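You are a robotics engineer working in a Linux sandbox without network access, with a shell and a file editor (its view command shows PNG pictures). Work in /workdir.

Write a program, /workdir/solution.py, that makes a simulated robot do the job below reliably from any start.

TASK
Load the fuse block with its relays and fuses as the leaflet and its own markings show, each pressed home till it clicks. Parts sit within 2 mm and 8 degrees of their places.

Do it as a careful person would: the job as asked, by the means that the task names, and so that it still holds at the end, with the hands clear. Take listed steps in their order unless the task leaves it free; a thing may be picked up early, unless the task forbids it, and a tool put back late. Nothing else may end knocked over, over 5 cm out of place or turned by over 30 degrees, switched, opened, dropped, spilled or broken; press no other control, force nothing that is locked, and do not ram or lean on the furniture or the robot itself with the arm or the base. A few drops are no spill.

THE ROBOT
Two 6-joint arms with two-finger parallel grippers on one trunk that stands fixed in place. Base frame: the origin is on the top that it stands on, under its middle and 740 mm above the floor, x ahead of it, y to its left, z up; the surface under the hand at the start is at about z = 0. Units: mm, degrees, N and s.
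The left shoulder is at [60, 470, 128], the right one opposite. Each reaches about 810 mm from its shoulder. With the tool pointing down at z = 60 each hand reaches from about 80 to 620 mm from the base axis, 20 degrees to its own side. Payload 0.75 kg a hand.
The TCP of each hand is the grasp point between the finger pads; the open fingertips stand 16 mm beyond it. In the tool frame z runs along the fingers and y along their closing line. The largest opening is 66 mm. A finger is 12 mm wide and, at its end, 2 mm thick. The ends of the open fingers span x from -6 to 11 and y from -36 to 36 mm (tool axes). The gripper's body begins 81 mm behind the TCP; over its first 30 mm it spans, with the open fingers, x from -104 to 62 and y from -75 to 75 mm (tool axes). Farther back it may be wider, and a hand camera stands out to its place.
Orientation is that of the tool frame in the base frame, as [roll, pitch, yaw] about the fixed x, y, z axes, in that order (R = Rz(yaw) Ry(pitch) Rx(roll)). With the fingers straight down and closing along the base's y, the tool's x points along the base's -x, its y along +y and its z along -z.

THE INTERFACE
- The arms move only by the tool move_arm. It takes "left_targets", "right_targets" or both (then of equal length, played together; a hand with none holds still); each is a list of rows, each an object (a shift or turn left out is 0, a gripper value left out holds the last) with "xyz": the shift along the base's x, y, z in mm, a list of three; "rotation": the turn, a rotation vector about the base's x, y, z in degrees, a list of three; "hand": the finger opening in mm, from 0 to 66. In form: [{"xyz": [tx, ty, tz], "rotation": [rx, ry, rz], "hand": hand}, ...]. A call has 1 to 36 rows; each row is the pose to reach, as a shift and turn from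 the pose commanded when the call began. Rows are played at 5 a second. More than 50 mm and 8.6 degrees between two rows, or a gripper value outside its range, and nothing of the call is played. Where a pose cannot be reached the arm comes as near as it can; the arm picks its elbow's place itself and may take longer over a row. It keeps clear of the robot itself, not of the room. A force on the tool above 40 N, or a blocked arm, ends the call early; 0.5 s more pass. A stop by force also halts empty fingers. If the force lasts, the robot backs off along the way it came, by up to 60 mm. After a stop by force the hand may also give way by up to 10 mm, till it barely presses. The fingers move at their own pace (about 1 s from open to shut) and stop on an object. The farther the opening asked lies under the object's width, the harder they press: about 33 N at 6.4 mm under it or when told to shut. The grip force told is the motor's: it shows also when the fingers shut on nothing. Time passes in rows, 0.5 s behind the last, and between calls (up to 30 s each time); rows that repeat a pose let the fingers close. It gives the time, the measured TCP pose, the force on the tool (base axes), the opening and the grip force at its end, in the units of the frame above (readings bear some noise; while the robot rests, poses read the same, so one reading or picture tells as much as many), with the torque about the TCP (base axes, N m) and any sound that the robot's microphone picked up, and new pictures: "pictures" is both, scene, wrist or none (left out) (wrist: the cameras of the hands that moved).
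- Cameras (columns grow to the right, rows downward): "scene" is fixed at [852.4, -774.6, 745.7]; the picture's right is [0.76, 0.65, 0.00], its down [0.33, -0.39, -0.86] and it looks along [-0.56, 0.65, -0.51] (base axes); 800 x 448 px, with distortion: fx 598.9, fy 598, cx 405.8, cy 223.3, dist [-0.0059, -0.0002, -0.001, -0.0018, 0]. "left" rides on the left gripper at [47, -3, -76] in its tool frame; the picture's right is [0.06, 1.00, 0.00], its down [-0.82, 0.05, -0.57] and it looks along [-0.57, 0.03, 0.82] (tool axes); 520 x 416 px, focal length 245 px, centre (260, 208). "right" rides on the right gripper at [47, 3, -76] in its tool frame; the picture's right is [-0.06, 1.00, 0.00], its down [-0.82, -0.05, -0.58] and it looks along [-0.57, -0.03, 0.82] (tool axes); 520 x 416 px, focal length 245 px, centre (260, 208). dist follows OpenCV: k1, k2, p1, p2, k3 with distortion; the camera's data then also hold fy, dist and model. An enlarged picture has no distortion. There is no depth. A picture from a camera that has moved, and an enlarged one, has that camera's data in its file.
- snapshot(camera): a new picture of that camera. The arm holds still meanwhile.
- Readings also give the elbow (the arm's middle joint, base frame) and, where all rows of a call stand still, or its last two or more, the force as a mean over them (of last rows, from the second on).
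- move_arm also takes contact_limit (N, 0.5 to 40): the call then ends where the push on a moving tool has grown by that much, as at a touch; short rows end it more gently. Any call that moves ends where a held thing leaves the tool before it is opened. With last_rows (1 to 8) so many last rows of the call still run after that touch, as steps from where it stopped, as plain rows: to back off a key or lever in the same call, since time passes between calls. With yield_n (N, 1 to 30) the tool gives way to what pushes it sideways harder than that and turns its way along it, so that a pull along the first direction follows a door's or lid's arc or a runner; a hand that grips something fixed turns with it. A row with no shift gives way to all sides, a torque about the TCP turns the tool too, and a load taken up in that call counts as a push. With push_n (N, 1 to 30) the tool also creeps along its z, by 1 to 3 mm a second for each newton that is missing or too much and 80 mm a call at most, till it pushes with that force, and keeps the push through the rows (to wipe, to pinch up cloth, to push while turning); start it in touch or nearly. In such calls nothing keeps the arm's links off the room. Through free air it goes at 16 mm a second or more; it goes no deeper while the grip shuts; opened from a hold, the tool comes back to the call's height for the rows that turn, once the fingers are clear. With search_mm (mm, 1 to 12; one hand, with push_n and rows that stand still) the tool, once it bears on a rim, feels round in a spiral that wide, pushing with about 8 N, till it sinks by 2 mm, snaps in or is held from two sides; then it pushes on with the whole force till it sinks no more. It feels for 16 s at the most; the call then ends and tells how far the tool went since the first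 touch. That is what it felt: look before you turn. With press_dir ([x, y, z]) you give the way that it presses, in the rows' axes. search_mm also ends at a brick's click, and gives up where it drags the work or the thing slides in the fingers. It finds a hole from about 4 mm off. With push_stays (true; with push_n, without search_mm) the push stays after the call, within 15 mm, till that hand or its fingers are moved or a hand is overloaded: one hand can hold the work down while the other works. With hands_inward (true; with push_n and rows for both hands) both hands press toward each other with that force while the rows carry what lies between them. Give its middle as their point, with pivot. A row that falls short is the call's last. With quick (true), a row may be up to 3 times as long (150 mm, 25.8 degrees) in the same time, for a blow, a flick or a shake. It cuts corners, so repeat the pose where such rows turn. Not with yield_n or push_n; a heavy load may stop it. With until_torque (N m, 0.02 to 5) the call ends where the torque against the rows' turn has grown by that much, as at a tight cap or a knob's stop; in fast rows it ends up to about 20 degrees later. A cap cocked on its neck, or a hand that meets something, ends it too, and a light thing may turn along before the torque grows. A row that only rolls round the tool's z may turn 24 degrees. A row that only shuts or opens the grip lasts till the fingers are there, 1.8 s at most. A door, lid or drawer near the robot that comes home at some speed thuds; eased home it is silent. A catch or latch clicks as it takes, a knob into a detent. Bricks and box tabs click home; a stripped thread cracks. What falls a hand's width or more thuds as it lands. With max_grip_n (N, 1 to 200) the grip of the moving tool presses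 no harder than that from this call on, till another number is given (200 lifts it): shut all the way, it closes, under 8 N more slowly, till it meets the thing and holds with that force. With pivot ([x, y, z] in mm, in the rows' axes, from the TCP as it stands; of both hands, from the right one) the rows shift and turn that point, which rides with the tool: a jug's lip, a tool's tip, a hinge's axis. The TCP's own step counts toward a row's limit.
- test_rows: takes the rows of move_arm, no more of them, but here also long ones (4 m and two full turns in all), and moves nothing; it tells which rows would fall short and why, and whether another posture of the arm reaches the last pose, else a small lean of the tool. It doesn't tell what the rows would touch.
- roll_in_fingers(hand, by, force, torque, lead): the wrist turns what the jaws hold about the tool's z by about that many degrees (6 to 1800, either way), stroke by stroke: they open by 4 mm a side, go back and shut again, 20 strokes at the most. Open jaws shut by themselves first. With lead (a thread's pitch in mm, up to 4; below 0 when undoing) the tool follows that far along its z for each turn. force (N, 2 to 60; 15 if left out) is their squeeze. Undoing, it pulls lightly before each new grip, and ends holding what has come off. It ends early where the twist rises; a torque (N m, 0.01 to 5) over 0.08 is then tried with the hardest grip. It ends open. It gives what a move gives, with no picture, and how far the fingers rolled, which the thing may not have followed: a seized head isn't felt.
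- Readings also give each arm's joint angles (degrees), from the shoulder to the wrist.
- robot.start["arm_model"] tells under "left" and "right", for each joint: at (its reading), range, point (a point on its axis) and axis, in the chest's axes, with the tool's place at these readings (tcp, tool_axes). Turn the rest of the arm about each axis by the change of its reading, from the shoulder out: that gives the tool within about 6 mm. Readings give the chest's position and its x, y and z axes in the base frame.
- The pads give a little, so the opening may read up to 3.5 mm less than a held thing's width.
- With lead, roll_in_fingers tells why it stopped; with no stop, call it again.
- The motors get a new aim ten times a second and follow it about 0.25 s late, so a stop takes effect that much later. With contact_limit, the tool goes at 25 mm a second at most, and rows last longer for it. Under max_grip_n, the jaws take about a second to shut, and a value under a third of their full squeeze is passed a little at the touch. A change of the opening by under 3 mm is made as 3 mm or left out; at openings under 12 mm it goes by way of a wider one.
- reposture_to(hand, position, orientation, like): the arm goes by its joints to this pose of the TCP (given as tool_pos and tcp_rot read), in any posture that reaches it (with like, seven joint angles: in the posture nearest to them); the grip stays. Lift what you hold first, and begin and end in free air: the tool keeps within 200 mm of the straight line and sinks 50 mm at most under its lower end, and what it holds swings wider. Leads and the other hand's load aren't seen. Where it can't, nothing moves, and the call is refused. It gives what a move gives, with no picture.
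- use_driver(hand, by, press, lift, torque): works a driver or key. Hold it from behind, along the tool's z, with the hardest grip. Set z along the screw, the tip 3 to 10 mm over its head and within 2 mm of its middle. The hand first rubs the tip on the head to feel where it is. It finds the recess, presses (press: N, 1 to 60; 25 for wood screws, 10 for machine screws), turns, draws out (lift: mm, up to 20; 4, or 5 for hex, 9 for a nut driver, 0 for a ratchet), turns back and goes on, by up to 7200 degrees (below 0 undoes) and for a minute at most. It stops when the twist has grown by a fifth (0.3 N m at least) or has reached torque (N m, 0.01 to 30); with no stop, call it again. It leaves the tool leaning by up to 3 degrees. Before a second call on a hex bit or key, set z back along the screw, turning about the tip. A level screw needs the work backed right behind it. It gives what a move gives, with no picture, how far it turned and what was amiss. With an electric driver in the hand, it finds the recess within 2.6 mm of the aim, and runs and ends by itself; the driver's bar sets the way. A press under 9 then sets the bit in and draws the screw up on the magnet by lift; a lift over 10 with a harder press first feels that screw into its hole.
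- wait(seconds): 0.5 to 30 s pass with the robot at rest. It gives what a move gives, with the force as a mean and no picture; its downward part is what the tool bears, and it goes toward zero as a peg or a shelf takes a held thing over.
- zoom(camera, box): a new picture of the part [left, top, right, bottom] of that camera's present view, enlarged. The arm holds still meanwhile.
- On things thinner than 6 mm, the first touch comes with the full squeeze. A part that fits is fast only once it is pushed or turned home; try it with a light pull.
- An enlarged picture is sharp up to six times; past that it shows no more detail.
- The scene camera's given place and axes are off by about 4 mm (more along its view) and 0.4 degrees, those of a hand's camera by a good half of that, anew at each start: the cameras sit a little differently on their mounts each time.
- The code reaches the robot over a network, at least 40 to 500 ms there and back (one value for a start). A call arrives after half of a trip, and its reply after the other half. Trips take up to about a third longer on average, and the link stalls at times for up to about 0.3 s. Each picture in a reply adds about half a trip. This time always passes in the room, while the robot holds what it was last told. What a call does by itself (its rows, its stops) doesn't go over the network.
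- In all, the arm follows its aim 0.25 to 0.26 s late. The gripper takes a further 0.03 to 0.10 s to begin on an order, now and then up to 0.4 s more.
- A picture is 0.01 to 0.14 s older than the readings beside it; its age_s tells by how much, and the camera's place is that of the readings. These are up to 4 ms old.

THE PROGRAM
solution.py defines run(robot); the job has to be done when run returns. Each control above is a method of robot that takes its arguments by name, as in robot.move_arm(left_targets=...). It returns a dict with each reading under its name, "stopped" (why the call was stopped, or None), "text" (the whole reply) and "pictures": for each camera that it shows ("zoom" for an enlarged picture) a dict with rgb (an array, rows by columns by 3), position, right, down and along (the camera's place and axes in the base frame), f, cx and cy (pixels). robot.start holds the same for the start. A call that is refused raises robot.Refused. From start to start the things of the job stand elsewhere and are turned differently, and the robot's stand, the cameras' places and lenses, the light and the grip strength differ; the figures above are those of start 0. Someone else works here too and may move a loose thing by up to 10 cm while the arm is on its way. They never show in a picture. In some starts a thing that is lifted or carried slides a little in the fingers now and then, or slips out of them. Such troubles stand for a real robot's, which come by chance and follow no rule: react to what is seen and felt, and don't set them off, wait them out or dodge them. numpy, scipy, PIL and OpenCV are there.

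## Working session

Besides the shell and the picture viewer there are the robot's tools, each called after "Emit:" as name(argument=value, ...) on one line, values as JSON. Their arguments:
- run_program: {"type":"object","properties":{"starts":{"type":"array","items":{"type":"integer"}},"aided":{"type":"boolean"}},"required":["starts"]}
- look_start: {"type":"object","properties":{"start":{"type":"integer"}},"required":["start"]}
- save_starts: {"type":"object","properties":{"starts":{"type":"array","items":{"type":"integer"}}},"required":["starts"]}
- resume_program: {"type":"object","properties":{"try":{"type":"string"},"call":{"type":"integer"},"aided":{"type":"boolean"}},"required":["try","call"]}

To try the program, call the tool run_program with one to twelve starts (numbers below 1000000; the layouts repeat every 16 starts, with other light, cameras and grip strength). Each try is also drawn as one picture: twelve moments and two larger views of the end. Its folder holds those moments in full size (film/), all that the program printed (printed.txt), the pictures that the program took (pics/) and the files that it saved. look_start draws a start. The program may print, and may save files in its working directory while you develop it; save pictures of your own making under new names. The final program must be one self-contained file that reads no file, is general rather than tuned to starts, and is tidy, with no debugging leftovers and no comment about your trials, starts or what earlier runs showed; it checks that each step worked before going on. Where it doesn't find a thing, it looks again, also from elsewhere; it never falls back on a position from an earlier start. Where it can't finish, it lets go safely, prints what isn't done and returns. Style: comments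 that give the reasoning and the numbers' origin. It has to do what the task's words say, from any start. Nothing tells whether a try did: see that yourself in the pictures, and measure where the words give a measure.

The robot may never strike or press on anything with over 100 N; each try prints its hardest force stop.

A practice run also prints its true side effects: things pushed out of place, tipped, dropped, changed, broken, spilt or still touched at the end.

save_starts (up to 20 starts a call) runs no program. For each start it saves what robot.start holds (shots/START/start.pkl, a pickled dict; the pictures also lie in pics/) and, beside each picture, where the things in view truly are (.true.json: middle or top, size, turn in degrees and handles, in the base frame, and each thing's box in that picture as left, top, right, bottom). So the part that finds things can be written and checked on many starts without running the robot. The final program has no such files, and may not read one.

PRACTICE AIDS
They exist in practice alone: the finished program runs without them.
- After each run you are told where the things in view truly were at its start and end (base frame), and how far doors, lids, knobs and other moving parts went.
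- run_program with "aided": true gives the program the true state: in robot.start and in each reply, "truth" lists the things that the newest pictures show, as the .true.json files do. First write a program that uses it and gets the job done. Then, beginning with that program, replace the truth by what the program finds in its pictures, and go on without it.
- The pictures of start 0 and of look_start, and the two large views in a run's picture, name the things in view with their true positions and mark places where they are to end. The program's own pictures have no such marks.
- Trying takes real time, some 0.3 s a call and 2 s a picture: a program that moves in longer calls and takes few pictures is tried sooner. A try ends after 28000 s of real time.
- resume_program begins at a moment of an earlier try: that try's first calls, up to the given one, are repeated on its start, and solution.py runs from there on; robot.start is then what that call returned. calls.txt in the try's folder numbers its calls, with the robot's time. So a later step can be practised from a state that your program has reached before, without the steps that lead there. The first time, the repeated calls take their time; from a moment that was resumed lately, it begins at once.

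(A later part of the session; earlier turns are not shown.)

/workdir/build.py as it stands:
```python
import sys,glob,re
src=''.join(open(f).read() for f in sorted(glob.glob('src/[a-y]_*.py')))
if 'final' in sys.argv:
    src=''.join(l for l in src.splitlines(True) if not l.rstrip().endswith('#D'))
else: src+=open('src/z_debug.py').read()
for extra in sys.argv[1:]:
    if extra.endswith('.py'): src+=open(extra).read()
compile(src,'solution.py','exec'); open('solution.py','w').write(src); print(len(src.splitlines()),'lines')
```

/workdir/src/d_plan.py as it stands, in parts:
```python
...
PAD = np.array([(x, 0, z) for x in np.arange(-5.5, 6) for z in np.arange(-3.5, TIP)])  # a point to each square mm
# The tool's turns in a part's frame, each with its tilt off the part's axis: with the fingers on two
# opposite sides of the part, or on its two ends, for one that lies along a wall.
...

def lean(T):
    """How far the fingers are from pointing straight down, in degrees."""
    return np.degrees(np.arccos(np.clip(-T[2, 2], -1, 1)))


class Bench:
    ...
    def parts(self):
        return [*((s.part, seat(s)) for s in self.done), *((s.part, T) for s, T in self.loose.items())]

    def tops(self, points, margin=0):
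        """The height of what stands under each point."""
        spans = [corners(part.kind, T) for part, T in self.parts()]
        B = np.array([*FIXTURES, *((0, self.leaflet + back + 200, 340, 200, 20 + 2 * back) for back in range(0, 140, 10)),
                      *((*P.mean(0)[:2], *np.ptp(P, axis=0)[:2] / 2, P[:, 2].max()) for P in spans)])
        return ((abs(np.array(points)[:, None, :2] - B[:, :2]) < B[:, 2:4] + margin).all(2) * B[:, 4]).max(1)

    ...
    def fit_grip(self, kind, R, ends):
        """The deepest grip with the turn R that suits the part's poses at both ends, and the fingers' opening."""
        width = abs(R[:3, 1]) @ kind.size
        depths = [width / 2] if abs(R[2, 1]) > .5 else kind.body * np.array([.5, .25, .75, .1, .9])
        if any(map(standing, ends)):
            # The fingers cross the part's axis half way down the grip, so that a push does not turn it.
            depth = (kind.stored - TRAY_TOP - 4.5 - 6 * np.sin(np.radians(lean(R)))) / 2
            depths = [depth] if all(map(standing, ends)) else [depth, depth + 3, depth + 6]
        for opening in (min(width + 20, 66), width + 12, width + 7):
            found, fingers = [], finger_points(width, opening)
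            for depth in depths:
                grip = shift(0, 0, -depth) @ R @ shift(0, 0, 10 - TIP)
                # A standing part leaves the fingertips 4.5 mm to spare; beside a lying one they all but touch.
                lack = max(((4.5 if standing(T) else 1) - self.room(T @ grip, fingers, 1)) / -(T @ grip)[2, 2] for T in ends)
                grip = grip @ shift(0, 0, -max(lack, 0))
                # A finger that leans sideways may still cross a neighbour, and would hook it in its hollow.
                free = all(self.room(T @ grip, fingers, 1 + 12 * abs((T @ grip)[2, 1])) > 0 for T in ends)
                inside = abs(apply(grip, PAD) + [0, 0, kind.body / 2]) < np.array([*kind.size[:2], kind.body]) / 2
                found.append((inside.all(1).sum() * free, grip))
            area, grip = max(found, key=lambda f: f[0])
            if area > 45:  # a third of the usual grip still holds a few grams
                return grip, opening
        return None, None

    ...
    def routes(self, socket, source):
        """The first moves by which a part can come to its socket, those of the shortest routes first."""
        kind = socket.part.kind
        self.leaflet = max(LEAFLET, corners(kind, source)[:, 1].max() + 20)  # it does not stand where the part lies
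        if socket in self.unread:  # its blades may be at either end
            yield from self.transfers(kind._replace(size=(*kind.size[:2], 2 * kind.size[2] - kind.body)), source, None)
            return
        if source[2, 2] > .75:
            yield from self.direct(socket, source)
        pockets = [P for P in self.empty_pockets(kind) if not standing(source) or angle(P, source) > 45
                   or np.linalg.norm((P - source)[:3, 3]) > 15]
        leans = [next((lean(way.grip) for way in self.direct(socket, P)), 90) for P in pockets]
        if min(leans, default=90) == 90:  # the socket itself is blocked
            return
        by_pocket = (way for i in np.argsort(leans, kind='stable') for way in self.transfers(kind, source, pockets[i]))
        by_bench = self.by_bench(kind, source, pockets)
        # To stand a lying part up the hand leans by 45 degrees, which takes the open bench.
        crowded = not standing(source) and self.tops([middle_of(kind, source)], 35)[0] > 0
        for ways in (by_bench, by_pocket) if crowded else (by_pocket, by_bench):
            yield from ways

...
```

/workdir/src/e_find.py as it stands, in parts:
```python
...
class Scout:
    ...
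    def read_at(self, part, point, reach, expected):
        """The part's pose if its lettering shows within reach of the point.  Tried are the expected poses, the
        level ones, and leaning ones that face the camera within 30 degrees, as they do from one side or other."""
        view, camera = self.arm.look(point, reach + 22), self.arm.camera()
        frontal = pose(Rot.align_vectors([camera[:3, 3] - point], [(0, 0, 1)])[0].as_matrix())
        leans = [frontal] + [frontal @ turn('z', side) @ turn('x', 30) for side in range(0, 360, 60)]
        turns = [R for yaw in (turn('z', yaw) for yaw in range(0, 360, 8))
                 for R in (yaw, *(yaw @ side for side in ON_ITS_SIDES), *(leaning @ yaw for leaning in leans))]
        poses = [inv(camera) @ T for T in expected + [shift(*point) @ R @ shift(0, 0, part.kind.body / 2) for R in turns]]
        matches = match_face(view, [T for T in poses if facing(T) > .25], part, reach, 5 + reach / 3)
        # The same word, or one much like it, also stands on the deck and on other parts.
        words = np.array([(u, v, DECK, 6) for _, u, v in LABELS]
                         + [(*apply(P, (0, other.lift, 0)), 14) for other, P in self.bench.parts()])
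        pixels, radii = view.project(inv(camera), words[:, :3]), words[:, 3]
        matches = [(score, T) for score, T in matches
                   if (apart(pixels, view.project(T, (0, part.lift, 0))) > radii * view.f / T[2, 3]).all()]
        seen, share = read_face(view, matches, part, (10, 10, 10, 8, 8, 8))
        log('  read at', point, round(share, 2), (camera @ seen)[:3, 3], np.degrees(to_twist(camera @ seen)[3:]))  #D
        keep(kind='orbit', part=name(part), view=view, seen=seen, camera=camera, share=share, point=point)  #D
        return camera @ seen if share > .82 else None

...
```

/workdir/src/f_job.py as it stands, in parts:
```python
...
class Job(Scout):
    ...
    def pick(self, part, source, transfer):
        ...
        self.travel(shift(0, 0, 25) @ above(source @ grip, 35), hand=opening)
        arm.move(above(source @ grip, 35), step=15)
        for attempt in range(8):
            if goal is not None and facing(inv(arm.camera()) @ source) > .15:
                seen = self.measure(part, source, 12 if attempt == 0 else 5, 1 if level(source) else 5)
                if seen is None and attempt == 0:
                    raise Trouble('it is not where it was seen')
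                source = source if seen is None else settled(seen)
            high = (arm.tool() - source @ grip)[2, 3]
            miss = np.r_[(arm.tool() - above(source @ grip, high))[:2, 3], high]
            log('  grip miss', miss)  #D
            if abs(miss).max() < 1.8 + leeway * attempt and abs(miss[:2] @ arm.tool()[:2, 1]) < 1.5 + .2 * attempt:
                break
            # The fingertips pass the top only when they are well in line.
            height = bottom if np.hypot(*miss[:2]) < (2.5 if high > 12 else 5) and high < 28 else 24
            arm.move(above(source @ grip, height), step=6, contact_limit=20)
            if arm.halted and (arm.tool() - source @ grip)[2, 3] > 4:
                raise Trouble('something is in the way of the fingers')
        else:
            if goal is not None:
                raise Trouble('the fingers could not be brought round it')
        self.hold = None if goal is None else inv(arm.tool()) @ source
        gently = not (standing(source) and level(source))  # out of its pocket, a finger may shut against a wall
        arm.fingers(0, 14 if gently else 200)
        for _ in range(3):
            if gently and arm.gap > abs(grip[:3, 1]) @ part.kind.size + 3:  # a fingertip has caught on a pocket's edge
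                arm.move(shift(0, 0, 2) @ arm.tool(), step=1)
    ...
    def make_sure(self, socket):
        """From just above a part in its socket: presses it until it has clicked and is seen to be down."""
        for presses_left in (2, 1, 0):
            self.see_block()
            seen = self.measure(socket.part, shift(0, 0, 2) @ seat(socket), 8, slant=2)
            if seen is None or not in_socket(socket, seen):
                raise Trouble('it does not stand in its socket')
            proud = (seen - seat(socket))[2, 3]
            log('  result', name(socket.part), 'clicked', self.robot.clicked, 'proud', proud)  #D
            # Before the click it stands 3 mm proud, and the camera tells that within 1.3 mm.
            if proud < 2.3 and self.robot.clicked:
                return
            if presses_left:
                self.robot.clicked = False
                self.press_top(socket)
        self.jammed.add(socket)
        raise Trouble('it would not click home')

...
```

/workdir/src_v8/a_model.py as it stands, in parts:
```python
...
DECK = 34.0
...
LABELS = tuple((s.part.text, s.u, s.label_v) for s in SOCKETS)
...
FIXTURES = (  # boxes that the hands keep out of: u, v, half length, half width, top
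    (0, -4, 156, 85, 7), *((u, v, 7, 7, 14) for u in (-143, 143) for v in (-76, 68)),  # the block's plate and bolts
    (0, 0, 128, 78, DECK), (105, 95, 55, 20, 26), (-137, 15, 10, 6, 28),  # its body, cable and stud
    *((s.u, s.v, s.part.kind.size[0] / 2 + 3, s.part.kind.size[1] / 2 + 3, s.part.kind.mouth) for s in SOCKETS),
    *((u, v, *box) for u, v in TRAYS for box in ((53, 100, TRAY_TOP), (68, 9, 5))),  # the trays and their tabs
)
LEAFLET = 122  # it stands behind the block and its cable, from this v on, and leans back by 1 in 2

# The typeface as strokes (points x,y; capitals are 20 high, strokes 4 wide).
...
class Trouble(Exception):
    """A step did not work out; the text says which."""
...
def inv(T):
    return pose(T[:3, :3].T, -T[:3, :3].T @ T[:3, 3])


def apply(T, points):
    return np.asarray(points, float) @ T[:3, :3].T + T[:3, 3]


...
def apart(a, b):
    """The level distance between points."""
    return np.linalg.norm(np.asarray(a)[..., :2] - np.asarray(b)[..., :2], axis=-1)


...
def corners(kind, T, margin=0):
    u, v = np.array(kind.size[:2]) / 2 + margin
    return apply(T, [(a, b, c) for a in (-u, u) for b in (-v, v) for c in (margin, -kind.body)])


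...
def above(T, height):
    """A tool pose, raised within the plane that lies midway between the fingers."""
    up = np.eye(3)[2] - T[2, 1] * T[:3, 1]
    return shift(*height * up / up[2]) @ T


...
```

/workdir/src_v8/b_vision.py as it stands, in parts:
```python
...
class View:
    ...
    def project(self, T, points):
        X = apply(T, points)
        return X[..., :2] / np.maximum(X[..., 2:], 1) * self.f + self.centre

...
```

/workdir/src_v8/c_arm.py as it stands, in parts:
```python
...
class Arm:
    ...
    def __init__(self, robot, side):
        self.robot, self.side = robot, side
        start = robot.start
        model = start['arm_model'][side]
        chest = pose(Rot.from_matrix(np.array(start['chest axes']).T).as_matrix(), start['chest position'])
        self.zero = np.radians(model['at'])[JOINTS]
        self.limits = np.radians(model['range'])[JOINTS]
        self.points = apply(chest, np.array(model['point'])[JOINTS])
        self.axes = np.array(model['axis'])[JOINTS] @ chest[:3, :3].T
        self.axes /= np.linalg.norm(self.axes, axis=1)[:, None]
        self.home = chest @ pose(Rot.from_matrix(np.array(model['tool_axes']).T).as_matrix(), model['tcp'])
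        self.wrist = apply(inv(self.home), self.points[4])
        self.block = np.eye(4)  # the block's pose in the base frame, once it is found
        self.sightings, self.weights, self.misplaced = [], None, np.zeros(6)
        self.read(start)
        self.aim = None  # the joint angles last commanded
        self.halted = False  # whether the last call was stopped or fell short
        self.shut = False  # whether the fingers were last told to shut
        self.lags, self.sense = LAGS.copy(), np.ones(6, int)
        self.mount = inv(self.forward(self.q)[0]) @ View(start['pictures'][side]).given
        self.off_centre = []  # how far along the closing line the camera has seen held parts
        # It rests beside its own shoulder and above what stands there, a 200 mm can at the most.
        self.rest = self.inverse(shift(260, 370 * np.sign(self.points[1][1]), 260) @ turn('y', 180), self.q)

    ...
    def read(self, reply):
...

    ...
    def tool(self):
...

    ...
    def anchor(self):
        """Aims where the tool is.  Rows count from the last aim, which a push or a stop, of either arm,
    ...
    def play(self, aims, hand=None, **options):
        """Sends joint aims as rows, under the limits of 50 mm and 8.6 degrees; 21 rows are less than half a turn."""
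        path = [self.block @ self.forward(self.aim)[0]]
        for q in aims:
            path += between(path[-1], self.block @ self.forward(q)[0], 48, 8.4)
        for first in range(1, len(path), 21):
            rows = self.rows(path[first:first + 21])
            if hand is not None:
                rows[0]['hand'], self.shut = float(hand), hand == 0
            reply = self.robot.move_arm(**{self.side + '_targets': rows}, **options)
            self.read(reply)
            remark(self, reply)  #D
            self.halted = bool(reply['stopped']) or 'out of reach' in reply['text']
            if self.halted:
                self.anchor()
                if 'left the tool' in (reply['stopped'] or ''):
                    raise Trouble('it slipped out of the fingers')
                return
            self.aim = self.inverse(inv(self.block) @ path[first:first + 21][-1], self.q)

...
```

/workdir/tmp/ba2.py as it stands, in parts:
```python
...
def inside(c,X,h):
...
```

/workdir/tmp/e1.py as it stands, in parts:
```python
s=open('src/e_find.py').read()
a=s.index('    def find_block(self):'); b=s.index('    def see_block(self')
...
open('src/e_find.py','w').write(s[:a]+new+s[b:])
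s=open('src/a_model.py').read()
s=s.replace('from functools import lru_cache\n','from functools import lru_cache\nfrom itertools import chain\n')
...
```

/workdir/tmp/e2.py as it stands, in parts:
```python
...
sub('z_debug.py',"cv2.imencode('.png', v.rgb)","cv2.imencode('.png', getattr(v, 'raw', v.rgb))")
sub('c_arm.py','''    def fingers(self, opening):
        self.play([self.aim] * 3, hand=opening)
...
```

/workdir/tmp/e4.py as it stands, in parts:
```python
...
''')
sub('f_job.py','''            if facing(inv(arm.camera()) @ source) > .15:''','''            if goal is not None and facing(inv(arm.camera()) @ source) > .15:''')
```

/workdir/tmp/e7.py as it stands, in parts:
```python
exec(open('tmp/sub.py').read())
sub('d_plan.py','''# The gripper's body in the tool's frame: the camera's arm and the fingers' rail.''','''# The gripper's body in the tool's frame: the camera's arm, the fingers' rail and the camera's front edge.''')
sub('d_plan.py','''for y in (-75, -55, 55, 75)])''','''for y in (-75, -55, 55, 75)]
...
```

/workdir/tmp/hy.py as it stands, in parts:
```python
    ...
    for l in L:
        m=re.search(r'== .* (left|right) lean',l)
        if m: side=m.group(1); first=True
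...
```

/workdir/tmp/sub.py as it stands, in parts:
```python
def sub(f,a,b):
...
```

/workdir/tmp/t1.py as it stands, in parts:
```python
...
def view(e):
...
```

View /workdir/start0/pics/000_scene.png

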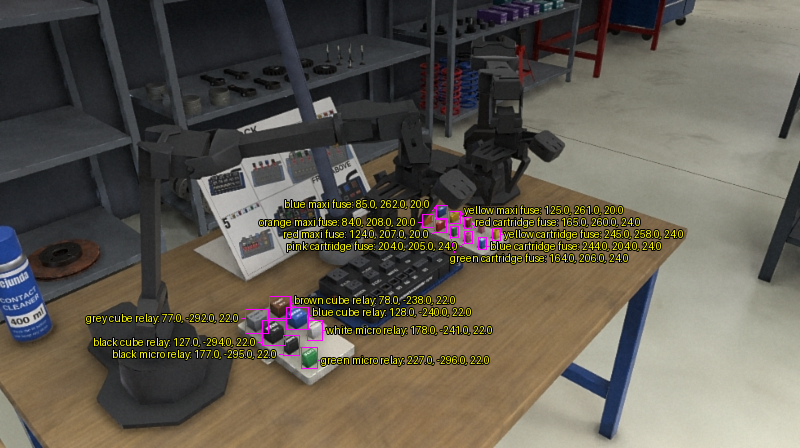

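```bash
cd /workdir && rm -rf src_v9 && cp -r src src_v9 && cat > /tmp/ed.py <<'E'
exec(open('tmp/sub.py').read())
# 1 leaflet
sub('d_plan.py',"""        kind = socket.part.kind
        self.leaflet = max(LEAFLET, corners(kind, source)[:, 1].max() + 20)  # it does not stand where the part lies
""","""        kind, self.leaflet = socket.part.kind, LEAFLET
        if abs(source[0, 3]) < LEAFLET_END:  # then the leaflet stands farther back than the part lies
            self.leaflet = max(LEAFLET, corners(kind, source)[:, 1].max() + 20)
""")
sub('d_plan.py',"""        B = np.array([*FIXTURES, *((0, self.leaflet + back + 200, 340, 200, 20 + 2 * back) for back in range(0, 140, 10)),
""","""        B = np.array([*FIXTURES,
                      *((0, self.leaflet + back + 200, LEAFLET_END, 200, 20 + 2 * back) for back in range(0, 140, 10)),
""")
sub('a_model.py',"""LEAFLET = 122  # it stands behind the block and its cable, from this v on, and leans back by 1 in 2
""","""# The leaflet stands behind the block and its cable, from this v on and within this u, and leans back by 1 in 2.
LEAFLET, LEAFLET_END = 122, 340
""")
# 2 no ramming
sub('c_arm.py',"""        self.shut = False  # whether the fingers were last told to shut
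""","""        self.knocks = 0  # how many calls in a row the robot has stopped at its force limit
        self.shut = False  # whether the fingers were last told to shut
""")
sub('c_arm.py',"""            self.halted = bool(reply['stopped']) or 'out of reach' in reply['text']
            if self.halted:
                self.anchor()
                if 'left the tool' in (reply['stopped'] or ''):
""","""            stop = reply['stopped'] or ''
            self.halted = bool(stop) or 'out of reach' in reply['text']
            self.knocks = self.knocks + 1 if 'passed its limit' in stop else 0
            if self.halted:
                self.anchor()
                if 'left the tool' in stop:
""")
sub('c_arm.py',"""        if self.halted:
            return
        self.halted = miss > 14""","""        if self.knocks > 1:
            raise Trouble(f'something is in the way of the {self.side} arm')
        if self.halted:
            return
        self.halted = miss > 14""")
# 3 shallower grip
sub('d_plan.py',"""                inside = abs(apply(grip, PAD) + [0, 0, kind.body / 2]) < np.array([*kind.size[:2], kind.body]) / 2
                found.append((inside.all(1).sum() * free, grip))
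            area, grip = max(found, key=lambda f: f[0])
            if area > 45:  # a third of the usual grip still holds a few grams
""","""                found.append((pad_area(kind, grip) * free, grip))
            area, grip = max(found, key=lambda f: f[0])
            if area > LEAST_AREA:
""")
sub('d_plan.py',"""# The tool's turns in a part's frame, each""","""LEAST_AREA = 45  # a third of the usual grip still holds a few grams
# The tool's turns in a part's frame, each""")
sub('d_plan.py',"""def lean(T):
""",'''def pad_area(kind, grip):
    """How many square mm of a pad bear on the part's body."""
    return (abs(apply(grip, PAD) + [0, 0, kind.body / 2]) < np.array([*kind.size[:2], kind.body]) / 2).all(1).sum()


def lean(T):
''')
sub('f_job.py',"""            if arm.halted and (arm.tool() - source @ grip)[2, 3] > 4:
                raise Trouble('something is in the way of the fingers')
""","""            high = (arm.tool() - source @ grip)[2, 3]
            if arm.halted and high > 4:  # a fingertip has landed on something, so this is the deepest grip
                grip = inv(source) @ above(source @ grip, high)
                if pad_area(part.kind, grip) <= LEAST_AREA:
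                    raise Trouble('something is in the way of the fingers')
""")
# 4 the deck's own word
sub('e_find.py',"""        # The same word, or one much like it, also stands on the deck and on other parts.
        words = np.array([(u, v, DECK, 6) for _, u, v in LABELS]
                         + [(*apply(P, (0, other.lift, 0)), 14) for other, P in self.bench.parts()])
        pixels, radii = view.project(inv(camera), words[:, :3]), words[:, 3]
        matches = [(score, T) for score, T in matches
                   if (apart(pixels, view.project(T, (0, part.lift, 0))) > radii * view.f / T[2, 3]).all()]
""","""        # The same word, or one much like it, also stands on the deck and on other parts.  A match has to keep
        # away from these; by the camera's whole error if it reads the same, and the same way round.
        words = np.array([(u, v, DECK, 6, 18 if text == part.text else 6) for text, u, v in LABELS]
                         + [(*apply(P, (0, other.lift, 0)), 14, 14) for other, P in self.bench.parts()])
        pixels = view.project(inv(camera), words[:, :3])
        matches = [(score, T) for score, T in matches
                   if (apart(pixels, view.project(T, (0, part.lift, 0))) * T[2, 3] / view.f
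                       > words[:, 4 if (camera @ T)[0, 0] > .8 else 3]).all()]
""")
# 5 an earlier click counts
sub('f_job.py',"""        for presses_left in (2, 1, 0):
""","""        clicked_before = False
        for presses_left in (2, 1, 0):
""")
sub('f_job.py',"""            if proud < 2.3 and self.robot.clicked:
                return
            if presses_left:
                self.robot.clicked = False
""","""            if proud < 2.3 and self.robot.clicked or proud < 1.5 and clicked_before:
                return
            if presses_left:
                clicked_before, self.robot.clicked = clicked_before or self.robot.clicked, False
""")
E
python /tmp/ed.py && grep -h -o "! stopped[^\[]*" runs/04[2-5]*/log.txt | sed -E 's/[0-9.]+/N/g; s/(left|right)/S/g' | sort | uniq -c | sort -rn | head; cat tmp/x_drop.py; sed -n 1,400p src/b_vision.py
```

```text
    242 ! stopped in row N (S hand): it sank and bears again, or is held from two sides 
     58 ! stopped in row N (S hand): the force on the tool passed its limit at N N (the readings are from after the stop) 
     56 ! stopped in row N (S hand): the force on the tool changed by as much as was asked; the commanded pose now lies on the row's line, as far along as the tool got 
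      8 ! stopped in row N (S hand): the held thing S the tool 
      5 ! stopped in row N (S hand): the arm was blocked (arm near the robot's body) 


class Job(Job):
    N = 6
    def pick(self, part, source, transfer):
        super().pick(part, source, transfer)
        if part in self.todrop and transfer.goal is not None:
            self.todrop.remove(part); rng = self.rng; arm = self.arm
            back = arm.tool(); mode = rng.choice(list('AABC')); a = rng.uniform(0, 6.3); off = np.array([np.cos(a), np.sin(a), 0])
            if mode == 'A': T = shift(*off * rng.uniform(3, 8)) @ at_height(back, rng.uniform(60, 110))
            else:
                f = rng.uniform(0, 1) if mode == 'B' else 1
                T = at_height(shift(*f * (transfer.goal - source)[:3, 3]) @ back, 126)
                self.travel(T)
                if mode == 'C':
                    self.see_block()
                    T = shift(*off * rng.uniform(0, 4)) @ shift(0, 0, part.kind.mouth + part.kind.size[2] - part.kind.seated + rng.uniform(6, 25)) @ transfer.goal @ inv(self.hold)
            self.hold = None
            arm.move(T, step=12); arm.fingers(arm.gap + 12); arm.move(at_height(arm.tool(), 126)); arm.fingers(0)
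            r = self.robot.move_arm(**{arm.side + '_targets': [{}]}, pictures='both')
            for t in r['truth'] if isinstance(r['truth'], list) else r['truth'].get('things', []):
                if t['name'].startswith(part.colour) and part.kind.name.split()[0] in t['name']:
                    log('DROPPED', mode, name(part), T[:2, 3], apply(inv(arm.block), t.get('centre', t.get('top'))), [v for k, v in t.items() if k not in ('centre', 'name', 'box', 'size')])
                    break
            else: log('DROPPED', mode, name(part), T[:2, 3])
            raise Trouble('it slipped out of the fingers')

    def load(self, sockets):
        if not hasattr(self, 'rng'):
            self.rng = np.random.default_rng(int(abs(self.robot.start['left_tool_pos'][0]) * 10))
            self.chosen = list({s.part.colour: s for s in [SOCKETS[i] for i in self.rng.permutation(16)[:self.N]]}.values())
            self.todrop = [s.part for s in self.chosen]
        super().load(sockets)
        if len(sockets) == 17:
            print('OUTCOME', [(name(s.part), s in self.bench.done) for s in SOCKETS if s not in self.bench.done])


_run = run
def run(robot):
    global print
    import builtins
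    print = lambda *a: builtins.print(*a) if str(a[0]).startswith('OUTCOME') else None
    _run(robot)
# ----------------------------------------------------------------------- seeing

class View:
    """A picture.  T, where methods take it, leads from a thing's frame to the camera's."""

    def __init__(self, picture):
        self.rgb = picture['rgb']
        self.grey = cv2.cvtColor(self.rgb, cv2.COLOR_RGB2GRAY).astype('f4')
        self.f, self.centre = picture['f'], np.array([picture['cx'], picture['cy']])
        axes = np.array([picture['right'], picture['down'], picture['along']]).T
        self.given = pose(Rot.from_matrix(axes).as_matrix(), picture['position'])

    def project(self, T, points):
        X = apply(T, points)
        return X[..., :2] / np.maximum(X[..., 2:], 1) * self.f + self.centre

    def shows(self, T, points):
        q = self.project(T, points)
        return ((q > 1) & (q < np.array(self.grey.shape[::-1]) - 2)).all(-1) & (apply(T, points)[..., 2] > 10)

    def plan(self, T, centre, half, k, image=None):
        """The level plane round centre as seen from straight above, k pixels to the mm."""
        q = self.project(T, plane(centre, half, k)).astype('f4')
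        return cv2.remap(self.grey if image is None else image, q[..., 0], q[..., 1], cv2.INTER_LINEAR)

    def paint_out(self, T, points):
        """Covers the body with these corners in a colour that no part has."""
        if (apply(T, points)[:, 2] > 10).all():
            outline = cv2.convexHull(self.project(T, points).astype('i4'))
            self.rgb = cv2.fillConvexPoly(self.rgb.copy(), outline, (0, 255, 255))

    def box(self, T, point, radius):
        """The zoom box that holds a ball round the point, enlarged six times at most."""
        size = np.array(self.grey.shape[::-1], float)
        half = size * np.clip(radius * self.f / max(apply(T, point)[2], 1) / size[1], 1 / 12, .5)
        middle = np.clip(self.project(T, point), half, size - half)
        return [int(round(x)) for x in (*(middle - half), *(middle + half))]


def plane(centre, half, k):
    u, v = np.meshgrid(*[np.arange(-round(h * k), round(h * k) + 1) / k for h in half])
    return np.dstack([u, v, 0 * u]) + centre


def blur(image, pixels):
    return cv2.GaussianBlur(image, (0, 0), pixels)


def lettering(labels, centre, half, k, scale=(1, 1)):
    """Draws words (text, u, v) on the grid of plane(): 1 on the ink, 0 beside it."""
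    size, fine = [2 * round(h * k) + 1 for h in half], 5
    image = np.zeros((size[1] * fine, size[0] * fine), 'u1')
    for text, u, v in labels:
        height, starts = WORDS[text]
        width = max(1, round(height / 5 * scale[1] * k * fine) - 1)
        for letter, start in zip(text, starts):
            for stroke in GLYPHS[letter].split(';'):
                P = np.array([p.split(',') for p in stroke.split()], float) * height / 20
                P = (P + [start, -height / 2]) * scale + [u - centre[0], v - centre[1]]
                P = (P * k + np.array(size) / 2) * fine - .5
                cv2.polylines(image, [np.round(P * 16).astype('i4')], False, 255, width, cv2.LINE_AA, 4)
    return cv2.resize(image.astype('f4') / 255, size, interpolation=cv2.INTER_AREA)


def best_match(image, pattern):
    """The highest correlation, and its place in pixels from the image's middle."""
    R = cv2.matchTemplate(image, pattern, cv2.TM_CCOEFF_NORMED)
    _, score, _, (x, y) = cv2.minMaxLoc(R)
    if x in (0, R.shape[1] - 1) or y in (0, R.shape[0] - 1):
        return 0., np.zeros(2)
    sides = np.array([[R[y, x - 1], R[y - 1, x]], [R[y, x + 1], R[y + 1, x]]])
    between = .5 * (sides[0] - sides[1]) / np.minimum(sides.sum(0) - 2 * score, -1e-9)
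    return score, np.array([x, y]) + between - (np.array(R.shape[::-1]) - 1) / 2


def light_strokes(view, T, centre, half, k):
    """A plan of what is white and narrower than 6 mm, as the deck's lettering is."""
    plan = view.plan(T, centre, half, 2 * k, view.rgb.min(2).astype('f4'))
    plan = cv2.morphologyEx(plan, cv2.MORPH_TOPHAT, np.ones((round(6 * k) * 2 + 1,) * 2))
    plan = np.minimum(plan, np.percentile(plan, 99.5))
    return blur(plan, 2.)[::2, ::2] + np.random.default_rng(0).normal(0, .5, plane(centre, half, k).shape[:2]).astype('f4')


DECK_MIDDLE, DECK_HALF = np.array([0, -18, DECK]), np.array([116, 52])  # the span of its lettering


def search_block(view, middle, reach):
    """Poses in the base frame at which the deck's lettering may lie, the likeliest first."""
    k = .5
    plan = light_strokes(view, inv(view.given), (*middle, DECK), (reach + 130,) * 2, k)
    pattern = blur(lettering(LABELS, DECK_MIDDLE, DECK_HALF, k), 1.)
    found = []
    for yaw in range(0, 360, 2):
        warp = cv2.getRotationMatrix2D(((plan.shape[0] - 1) / 2,) * 2, yaw, 1)
        score, at = best_match(cv2.warpAffine(plan, warp, plan.shape), pattern)
        found.append((score, yaw, shift(*middle, 0) @ turn('z', yaw) @ shift(*(at / k - DECK_MIDDLE[:2]), 0)))
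    tops = [f for i, f in enumerate(found) if f[0] >= max(found[(i + j) % len(found)][0] for j in range(-5, 6))]
    return [f[2] for f in sorted(tops, key=lambda f: -f[0])[:3]]


def rough_deck(view, T):
    """Slides all the lettering at once into place: an uncalibrated arm is up to 25 mm and 6 degrees off."""
    k, best = 1., (0, T)
    pattern = blur(lettering(LABELS, DECK_MIDDLE, DECK_HALF, k), 1.)
    eye = inv(T)[:3, 3]
    for rise in range(-16, 17, 8):
        for yaw in range(-6, 7, 2):
            trial = T @ shift(*eye) @ turn('z', yaw) @ shift(*(-eye + [0, 0, rise]))
            score, at = best_match(light_strokes(view, trial, DECK_MIDDLE, DECK_HALF + 36, k), pattern)
            if score > best[0]:
                best = (score, trial @ shift(*at / k, 0))
    return best[1]


@lru_cache(None)
def deck_marks(letters, k):
    """Every run of so many letters on the deck: its middle, half size and pattern."""
    marks = []
    for label in LABELS:
        text, u, v = label
        height, starts = WORDS[text]
        edges = (*starts, -starts[0])
        for a, b in zip(edges, edges[letters:]):
            if b - a > 4:  # a lone I could slide along itself
                centre = np.array([u + (a + b) / 2, v, DECK])
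                half = np.round(np.array([(b - a) / 2 + .5, height / 2 + 1]) * k) / k
                marks.append((centre, half, blur(lettering([label], centre, half, k), .3 * k)))
    return marks


def fit_points(view, T, points, pixels, noise, prior, spread):
    """Least squares for T.  What the points leave open stays as the prior has it,
    whose spread is that of the camera's own shift and turn."""
    for _ in range(6):
        X = apply(T, points)
        z = X[:, 2:]
        miss = (pixels - view.project(T, points)) * z / view.f
        D = np.stack([np.c_[z / z, 0 * z, -X[:, :1] / z], np.c_[0 * z, z / z, -X[:, 1:2] / z]], 1) @ T[:3, :3]
        J = np.concatenate([D, np.cross(points[:, None], D)], 2)
        weight = 1 / np.hypot(noise, np.linalg.norm(miss, axis=1) / 2)  # stray matches count less
        R = T[:3, :3]
        to_camera = np.block([[R, np.cross(np.eye(3), T[:3, 3]) @ R], [0 * R, R]])
        A = np.vstack([(J * weight[:, None, None]).reshape(-1, 6), to_camera / spread[:, None]])
        b = np.r_[(miss * weight[:, None]).ravel(), -to_twist(T @ inv(prior)) / spread]
        T = T @ from_twist(np.linalg.lstsq(A, b, rcond=None)[0])
    return T, np.linalg.norm(miss, axis=1)


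def fit_deck(view, T, off_mm, off_degrees):
    """Refines T on the deck's letters.  Gives T and how many letters agree with it."""
    prior, spread, k = T, np.array([off_mm] * 3 + [np.radians(off_degrees)] * 3), 4
    # Pairs of letters are told apart from 7 mm off; single ones still show when fingers hide the rest.
    for letters, reach, least in ((2, 7, .72), (2, 3, .72), (1, 1.5, .85), (1, 1, .85)):
        points, pixels = [], []
        for centre, half, pattern in deck_marks(letters, k):
            if view.shows(T, centre + [[-half[0], -half[1], 0], [half[0], half[1], 0]]).all():
                score, at = best_match(view.plan(T, centre, half + reach, k), pattern)
                if score > least:
                    points.append(centre)
                    pixels.append(view.project(T, centre + [*at / k, 0]))
        if not points:
            return prior, 0
        T, miss = fit_points(view, T, np.array(points), np.array(pixels), reach / 10, prior, spread)
    return T, int((miss < .25).sum())


@lru_cache(None)
def face(part, k):
    """The lettering on a part's top: its middle, half size and pattern."""
    height, starts = WORDS[part.text]
    centre = np.array([0, part.lift, 0])
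    half = np.round((np.array([-starts[0], height / 2]) * part.scale + .8) * k) / k
    return centre, half, lettering([(part.text, 0, part.lift)], centre, half, k, part.scale)


def inked(view, T, part, centre, half, k):
    """A plan of a part's top that keeps only strokes.  The fingers' shadows cross the lettering,
    and taken for ink they would put the blades 4 mm off."""
    plan = blur(view.plan(T, centre, np.add(half, 2), k), .1 * k)
    two_strokes = WORDS[part.text][0] * part.scale[1] * .4
    disc = cv2.getStructuringElement(cv2.MORPH_ELLIPSE, (round(two_strokes * k) | 1,) * 2)
    if part.ink > 0:
        ink = (plan - cv2.morphologyEx(plan, cv2.MORPH_OPEN, disc)) / 100
    else:
        ink = 1 - plan / (cv2.morphologyEx(plan, cv2.MORPH_CLOSE, disc) + 2)
    return ink[2 * k:-2 * k, 2 * k:-2 * k]


def spot_parts(view, T, middle, half):
    """The parts that stand in a tray round middle, as (score, part, pose, colour).  The colour
    counts as well, since a 50 matches the pattern of a 60 nearly as well as its own."""
    k, found = 3, []
    for part in PARTS:
        centre, size, pattern = face(part, k)
        level = np.array([*middle, part.kind.stored])
        R = cv2.matchTemplate(view.plan(T, level, half, k), part.ink * blur(pattern, .3 * k), cv2.TM_CCOEFF_NORMED)
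        places = plane(level - centre, half - size, k)
        for y, x in np.argwhere((R > .7) & (R == cv2.dilate(R, np.ones((8 * k, 8 * k))))):
            colour = np.median(view.plan(T, places[y, x], np.array(part.kind.size[:2]) / 2 - 1, k, view.rgb), (0, 1))
            found.append((R[y, x] + .1 * likeness(colour, COLOURS[part.colour]), part, shift(*places[y, x]), colour))
    return found


def facing(T):
    """The cosine of the angle under which the camera sees a part's top."""
    return inv(T)[2, 3] / np.linalg.norm(T[:3, 3])


def match_face(view, guesses, part, reach, depth):
    """Slides the part's lettering round each guess at its T, by reach along the top and by depth
    across it.  Gives (score, T), the best first."""
    k, found = 3, []
    centre, half, ink = face(part, k)
    for T in guesses:
        # The lettering matches while its size is right within 2 percent.
        steps = int(depth / max(.04 * np.linalg.norm(T[:3, 3]) * facing(T), .7)) + 1
        for across in np.linspace(-depth, depth, 2 * steps + 1):
            trial = T @ shift(0, 0, across)
            score, at = best_match(inked(view, trial, part, centre, half + reach, k), blur(ink, .4 * k))
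            found.append((score, trial @ shift(*at / k, 0)))
    return sorted(found, key=lambda f: -f[0])


def fit_face(view, T, part, spread):
    """Refines a part's T on the lettering of its top.  spread is how far T may be off, in the
    part's axes.  Gives T and the share of the picture's contrast that the lettering explains."""
    k, prior, spread = 6, T, np.r_[spread[:3], np.radians(spread[3:])]
    centre, half, ink = face(part, k)
    X = plane(centre, half, k).reshape(-1, 3)
    for soft in (.7, .7, .5, .5, .4, .4) + (.25,) * 8:
        pattern = blur(ink, soft * k)
        image = blur(inked(view, T, part, centre, half, k), (soft - .08) * k)
        # Brightness and contrast are fitted 2.5 mm at a time.
        mean, level = blur(pattern, 2.5 * k), blur(image, 2.5 * k)
        gain = (blur(pattern * image, 2.5 * k) - mean * level) / (blur(pattern ** 2, 2.5 * k) - mean ** 2 + 1e-4)
        gain = np.maximum(gain, .02)
        miss = (level + gain * (pattern - mean) - image).ravel()
        slope = np.stack([(g * gain).ravel() for g in np.gradient(pattern, 1 / k)[::-1]], 1)
        ray = X - inv(T)[:3, 3]
        slope = np.c_[slope, -(slope * ray[:, :2]).sum(1) / ray[:, 2]]
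        J = np.c_[slope, np.cross(X, slope)]
        noise = 25 * miss.var() + 1e-7  # about 25 neighbouring samples err alike
        T = T @ from_twist(np.linalg.solve(J.T @ J / noise + np.diag(spread ** -2.),
                                           J.T @ miss / noise - to_twist(inv(prior) @ T) / spread ** 2))
    return T, 1 - miss.var() / ((image - level).var() + 1e-7)


def read_face(view, matches, part, spread):
    """The part's T and share, from the best of the matches."""
    best = (np.eye(4), 0)
    for score, T in matches[:4]:
        if score > .4 and best[1] < .85:
            best = max(best, fit_face(view, T, part, spread), key=lambda fit: fit[1])
    return best


def likeness(rgb, colour):
    """How well each pixel has the colour, from 0 to 1.  Light and cameras shift a colour
    by 0.05 between red and blue, but by only 0.015 in green; shade halves its brightness."""
    wanted = np.log(np.add(colour, 15.))
    r, g, b = np.moveaxis(np.log(rgb + 15.) - wanted, -1, 0)
    vivid = np.ptp(wanted)  # gloss and shade dull the vivid ones
    d = ((r - b) / (.2 + .2 * vivid)) ** 2 + ((g - (r + b) / 2) / (.05 + .1 * vivid)) ** 2 + ((r + g + b) / 1.4) ** 2
    return np.exp(-d / 2).astype('f4')


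def spot_colour(view, T, width, colour, middle):
    """Patches of this colour and width in an unenlarged picture, as (score, point)."""
    k, half, size = .7, (260, 320), width / 2 + 3
    points = plane(middle, half, k)
    x, y = np.moveaxis((view.project(T, points) - view.centre) / view.f, -1, 0)
    beside_fingers = (y < -.24) | (abs(x) < .33 + .33 * y)
    clear = cv2.erode((view.shows(T, points) & beside_fingers).astype('u1'), np.ones((9, 9)))
    like = likeness(blur(view.plan(T, middle, half, k, view.rgb), 1), colour)
    ring = np.max([np.roll(blur(like, .4 * size * k), (round(a * k), round(b * k)), (0, 1))
                   for a, b in 28 * np.array([(1, 0), (-1, 0), (0, 1), (0, -1), (.7, .7), (.7, -.7), (-.7, .7), (-.7, -.7)])], 0)
    R = (blur(like, .6 * size * k) - .5 * ring - .5 * blur(like, 25 * k)) * clear
    return [(float(R[i, j]), points[i, j]) for i, j in np.argwhere((R > .1) & (R == cv2.dilate(R, np.ones((25, 25)))))]


def rectangle(half, outer, k):
    """A light rectangle in a dark one."""
    return blur((abs(plane((0, 0, 0), outer, k)[..., :2]) < half).all(2).astype('f4'), .5 * k)


def match_outline(view, T, kind, colour, floor, by_blades):
    """Fits a lying or upturned body to the patch of this colour near the point on the floor, seen from above;
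    by_blades asks for a relay's brass beside it.  Gives the correlation and a pose that has this outline."""
    k, found, reach = 2, [], 44 if by_blades else 28
    brass = (likeness(blur(view.rgb, .7), COLOURS['brass']) > .35).astype('f4')
    for R in (turn('x', 180), turn('x', 90), turn('y', 90)):
        half = abs(R[:3, :3]) @ (*kind.size[:2], kind.body) / 2
        blades = apply(R, (0, 0, -kind.size[2] / 2)) - (0, 0, half[2])
        span = abs(R[:2, :3]) @ np.subtract(kind.size, (8, 9, kind.body)) / 2
        patterns = [rectangle(h, half[:2] + 4, k) for h in (half[:2], span)]
        for yaw in range(0, 360 if by_blades else 180, 5):
            P = shift(*floor) @ shift(0, 0, 2 * half[2]) @ turn('z', yaw)
            body = likeness(blur(view.plan(T @ P, (0, 0, 0), half[:2] + reach, k, view.rgb), 1), colour)
            # The grain keeps a faint patch from correlating as well as a plain one.
            body += np.random.default_rng(0).normal(0, .12, body.shape)
            metal = view.plan(T @ P, blades, half[:2] + reach, k, brass)
            metal = cv2.morphologyEx(metal, cv2.MORPH_CLOSE, np.ones((10 * k + 1,) * 2))  # fills the gaps between them
            weights = np.float32([1, 1.6 * by_blades])  # the smaller patch counts as much as the larger
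            score, at = best_match(np.dstack([body, metal]) * weights, np.dstack(patterns) * weights)
            found.append((score, P @ shift(*at / k, -half[2]) @ R @ shift(0, 0, kind.body / 2)))
    return max(found, key=lambda f: f[0])


def find_pocket(view, T, kind, pocket):
    """Where an empty pocket lies that is expected at that pose: a dark hole in the light tray."""
    k, half = 3, np.array(kind.size[:2]) / 2 + 1.5
    plan = view.plan(T @ at_height(pocket, TRAY_TOP), (0, 0, 0), half + 22, k)
    score, at = best_match(np.maximum(plan, .75 * np.percentile(plan, 70)), -rectangle(half, half + 4, k))
    log('  pocket', score, at / k)  #D
    return pocket @ shift(*at / k, 0) if score > .5 else pocket
```

```bash
cd /workdir && python build.py tmp/x_drop.py
```

```text
1797 lines
```

Emit:
run_program(starts=[44,10,28,13], aided=true)

```text
start 44: the program ran to its end; ended at 3623 s after 1810 calls; force stops 0; side effects: none; picture: runs/046_start44/film.png
truly, at the start (base frame, mm): black cube relay middle [196.0, 228.0, 22.0], turned -88.0 degrees; grey cube relay middle [246.0, 230.0, 22.0], turned -88.0 degrees; blue cube relay middle [198.0, 174.0, 22.0], turned -88.0 degrees; brown cube relay middle [248.0, 176.0, 22.0], turned -88.0 degrees; white micro relay middle [148.0, 172.0, 22.0], turned -88.0 degrees; green micro relay middle [96.0, 224.0, 22.0], turned -88.0 degrees; black micro relay middle [146.0, 226.0, 22.0], turned -88.0 degrees; red maxi fuse middle [231.0, -271.0, 20.0], turned -88.0 degrees; orange maxi fuse middle [271.0, -269.0, 20.0], turned -88.0 degrees; yellow maxi fuse middle [234.0, -325.0, 20.0], turned -88.0 degrees; blue maxi fuse middle [274.0, -323.0, 20.0], turned -88.0 degrees; pink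 cartridge fuse middle [152.0, -274.0, 24.0], turned -88.0 degrees; green cartridge fuse middle [191.0, -273.0, 24.0], turned -88.0 degrees; blue cartridge fuse middle [112.0, -276.0, 24.0], turned -88.0 degrees; red cartridge fuse middle [194.0, -327.0, 24.0], turned -88.0 degrees; yellow cartridge fuse middle [114.0, -330.0, 24.0], turned -88.0 degrees
truly, at the end (base frame, mm): black cube relay middle [233.0, 45.0, 55.0], turned -88.0 degrees; grey cube relay middle [235.0, -17.0, 55.0], turned -88.0 degrees; blue cube relay middle [238.0, -79.0, 55.0], turned -88.0 degrees; brown cube relay middle [240.0, -140.0, 55.0], turned -88.0 degrees; white micro relay middle [182.0, 46.0, 55.0], turned -87.0 degrees; green micro relay middle [183.0, -2.0, 55.0], turned -87.0 degrees; black micro relay middle [185.0, -50.0, 55.0], turned -88.0 degrees; red maxi fuse middle [187.0, -99.0, 53.0], turned -88.0 degrees; orange maxi fuse middle [189.0, -147.0, 53.0], turned -88.0 degrees; yellow maxi fuse middle [141.0, -150.0, 53.0], turned -88.0 degrees; blue maxi fuse middle [139.0, -101.0, 53.0], turned -88.0 degrees; pink cartridge fuse middle [133.0, 52.0, 48.0], turned -87.0 degrees; green cartridge fuse middle [134.0, 28.0, 48.0], turned -87.0 degrees; blue cartridge fuse middle [135.0, 4.0, 48.0], turned -87.0 degrees; red cartridge fuse middle [136.0, -20.0, 48.0], turned -87.0 degrees; yellow cartridge fuse middle [111.0, -25.0, 44.0], turned 2.0 degrees
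OUTCOME [('yellow cartridge fuse 60', False)]

start 10: the program ran to its end; ended at 2316 s after 1183 calls; force stops 0; side effects: none; picture: runs/046_start10/film.png
truly, at the start (base frame, mm): black cube relay middle [174.0, 207.0, 22.0], turned -84.0 degrees; grey cube relay middle [224.0, 213.0, 22.0], turned -84.0 degrees; blue cube relay middle [180.0, 154.0, 22.0], turned -84.0 degrees; brown cube relay middle [230.0, 159.0, 22.0], turned -84.0 degrees; white micro relay middle [130.0, 148.0, 22.0], turned -84.0 degrees; green micro relay middle [75.0, 197.0, 22.0], turned -84.0 degrees; black micro relay middle [125.0, 202.0, 22.0], turned -84.0 degrees; red maxi fuse middle [242.0, -288.0, 20.0], turned -84.0 degrees; orange maxi fuse middle [281.0, -284.0, 20.0], turned -84.0 degrees; yellow maxi fuse middle [247.0, -342.0, 20.0], turned -84.0 degrees; blue maxi fuse middle [287.0, -338.0, 20.0], turned -84.0 degrees; pink cartridge fuse middle [162.0, -297.0, 24.0], turned -84.0 degrees; green cartridge fuse middle [202.0, -293.0, 24.0], turned -84.0 degrees; blue cartridge fuse middle [122.0, -301.0, 24.0], turned -84.0 degrees; red cartridge fuse middle [207.0, -346.0, 24.0], turned -84.0 degrees; yellow cartridge fuse middle [128.0, -355.0, 24.0], turned -84.0 degrees
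truly, at the end (base frame, mm): black cube relay middle [223.0, 27.0, 55.0], turned -85.0 degrees; grey cube relay middle [229.0, -34.0, 55.0], turned -84.0 degrees; blue cube relay middle [235.0, -96.0, 55.0], turned -84.0 degrees; brown cube relay middle [242.0, -157.0, 55.0], turned -84.0 degrees; white micro relay middle [172.0, 25.0, 55.0], turned -84.0 degrees; green micro relay middle [176.0, -23.0, 55.0], turned -84.0 degrees; black micro relay middle [181.0, -71.0, 56.0], turned -84.0 degrees; red maxi fuse middle [187.0, -120.0, 53.0], turned -84.0 degrees; orange maxi fuse middle [192.0, -168.0, 53.0], turned -84.0 degrees; yellow maxi fuse middle [144.0, -173.0, 53.0], turned -84.0 degrees; blue maxi fuse middle [139.0, -125.0, 53.0], turned -84.0 degrees; pink cartridge fuse middle [135.0, -91.0, 48.0], turned -84.0 degrees; green cartridge fuse middle [125.0, 4.0, 48.0], turned -84.0 degrees; blue cartridge fuse middle [128.0, -20.0, 48.0], turned -84.0 degrees; red cartridge fuse middle [130.0, -44.0, 48.0], turned -84.0 degrees; yellow cartridge fuse middle [133.0, -68.0, 48.0], turned -84.0 degrees
OUTCOME []

start 28: the program ran to its end; ended at 4307 s after 2014 calls; force stops 1, the hardest at 49 N; side effects: none; picture: runs/046_start28/film.png
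truly, at the start (base frame, mm): black cube relay middle [196.0, 228.0, 22.0], turned -88.0 degrees; grey cube relay middle [246.0, 230.0, 22.0], turned -88.0 degrees; blue cube relay middle [198.0, 174.0, 22.0], turned -88.0 degrees; brown cube relay middle [248.0, 176.0, 22.0], turned -88.0 degrees; white micro relay middle [148.0, 172.0, 22.0], turned -88.0 degrees; green micro relay middle [96.0, 224.0, 22.0], turned -88.0 degrees; black micro relay middle [146.0, 226.0, 22.0], turned -88.0 degrees; red maxi fuse middle [232.0, -271.0, 20.0], turned -88.0 degrees; orange maxi fuse middle [272.0, -269.0, 20.0], turned -88.0 degrees; yellow maxi fuse middle [234.0, -325.0, 20.0], turned -88.0 degrees; blue maxi fuse middle [274.0, -323.0, 20.0], turned -88.0 degrees; pink cartridge fuse middle [152.0, -274.0, 24.0], turned -88.0 degrees; green cartridge fuse middle [192.0, -273.0, 24.0], turned -88.0 degrees; blue cartridge fuse middle [112.0, -276.0, 24.0], turned -88.0 degrees; red cartridge fuse middle [194.0, -326.0, 24.0], turned -88.0 degrees; yellow cartridge fuse middle [114.0, -330.0, 24.0], turned -88.0 degrees
truly, at the end (base frame, mm): black cube relay middle [233.0, 45.0, 55.0], turned -88.0 degrees; blue cube relay middle [238.0, -78.0, 55.0], turned -88.0 degrees; brown cube relay middle [241.0, -140.0, 55.0], turned -88.0 degrees; white micro relay middle [182.0, 46.0, 55.0], turned -88.0 degrees; green micro relay middle [184.0, -2.0, 55.0], turned -88.0 degrees; black micro relay middle [359.0, 319.0, 19.0], turned 108.0 degrees; red maxi fuse middle [187.0, -99.0, 53.0], turned -88.0 degrees; orange maxi fuse middle [189.0, -147.0, 53.0], turned -88.0 degrees; yellow maxi fuse middle [141.0, -149.0, 53.0], turned -88.0 degrees; blue maxi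 fuse middle [139.0, -101.0, 53.0], turned -88.0 degrees; pink cartridge fuse middle [133.0, 52.0, 48.0], turned -87.0 degrees; green cartridge fuse middle [134.0, 28.0, 48.0], turned -87.0 degrees; blue cartridge fuse middle [135.0, 4.0, 48.0], turned -87.0 degrees; red cartridge fuse middle [136.0, -20.0, 48.0], turned -87.0 degrees; yellow cartridge fuse middle [137.0, -44.0, 48.0], turned -87.0 degrees; pink cartridge fuse middle [138.0, -68.0, 48.0], turned -87.0 degrees
OUTCOME [('grey cube relay PUMP', False), ('black micro relay WIPE', False)]

start 13: the program ran to its end; ended at 3384 s after 1718 calls; force stops 0; side effects: none; picture: runs/046_start13/film.png
truly, at the start (base frame, mm): black cube relay middle [340.0, 159.0, 22.0], turned -88.0 degrees; grey cube relay middle [390.0, 161.0, 22.0], turned -88.0 degrees; blue cube relay middle [342.0, 105.0, 22.0], turned -88.0 degrees; brown cube relay middle [392.0, 107.0, 22.0], turned -88.0 degrees; white micro relay middle [292.0, 103.0, 22.0], turned -88.0 degrees; green micro relay middle [240.0, 156.0, 22.0], turned -88.0 degrees; black micro relay middle [290.0, 157.0, 22.0], turned -88.0 degrees; red maxi fuse middle [373.0, -340.0, 20.0], turned -88.0 degrees; orange maxi fuse middle [413.0, -338.0, 20.0], turned -88.0 degrees; yellow maxi fuse middle [375.0, -394.0, 20.0], turned -88.0 degrees; blue maxi fuse middle [415.0, -392.0, 20.0], turned -88.0 degrees; pink cartridge fuse middle [293.0, -343.0, 24.0], turned -88.0 degrees; green cartridge fuse middle [333.0, -341.0, 24.0], turned -88.0 degrees; blue cartridge fuse middle [253.0, -344.0, 24.0], turned -88.0 degrees; red cartridge fuse middle [335.0, -395.0, 24.0], turned -88.0 degrees; yellow cartridge fuse middle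 [255.0, -398.0, 24.0], turned -88.0 degrees
truly, at the end (base frame, mm): black cube relay middle [349.0, -138.0, 56.0], turned 179.0 degrees; grey cube relay middle [378.0, -86.0, 55.0], turned -88.0 degrees; blue cube relay middle [380.0, -147.0, 55.0], turned -88.0 degrees; brown cube relay middle [382.0, -209.0, 55.0], turned -88.0 degrees; white micro relay middle [324.0, -22.0, 55.0], turned -88.0 degrees; green micro relay middle [326.0, -70.0, 55.0], turned -88.0 degrees; black micro relay middle [328.0, -119.0, 55.0], turned -88.0 degrees; red maxi fuse middle [330.0, -168.0, 53.0], turned -88.0 degrees; orange maxi fuse middle [331.0, -216.0, 53.0], turned -88.0 degrees; yellow maxi fuse middle [283.0, -218.0, 53.0], turned -88.0 degrees; blue maxi fuse middle [282.0, -170.0, 53.0], turned -88.0 degrees; pink cartridge fuse middle [276.0, -16.0, 48.0], turned -88.0 degrees; green cartridge fuse middle [277.0, -41.0, 48.0], turned -87.0 degrees; blue cartridge fuse middle [278.0, -64.0, 48.0], turned -88.0 degrees; red cartridge fuse middle [279.0, -88.0, 48.0], turned -88.0 degrees; yellow cartridge fuse middle [279.0, -112.0, 48.0], turned -88.0 degrees
OUTCOME [('black cube relay FAN', False)]
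```

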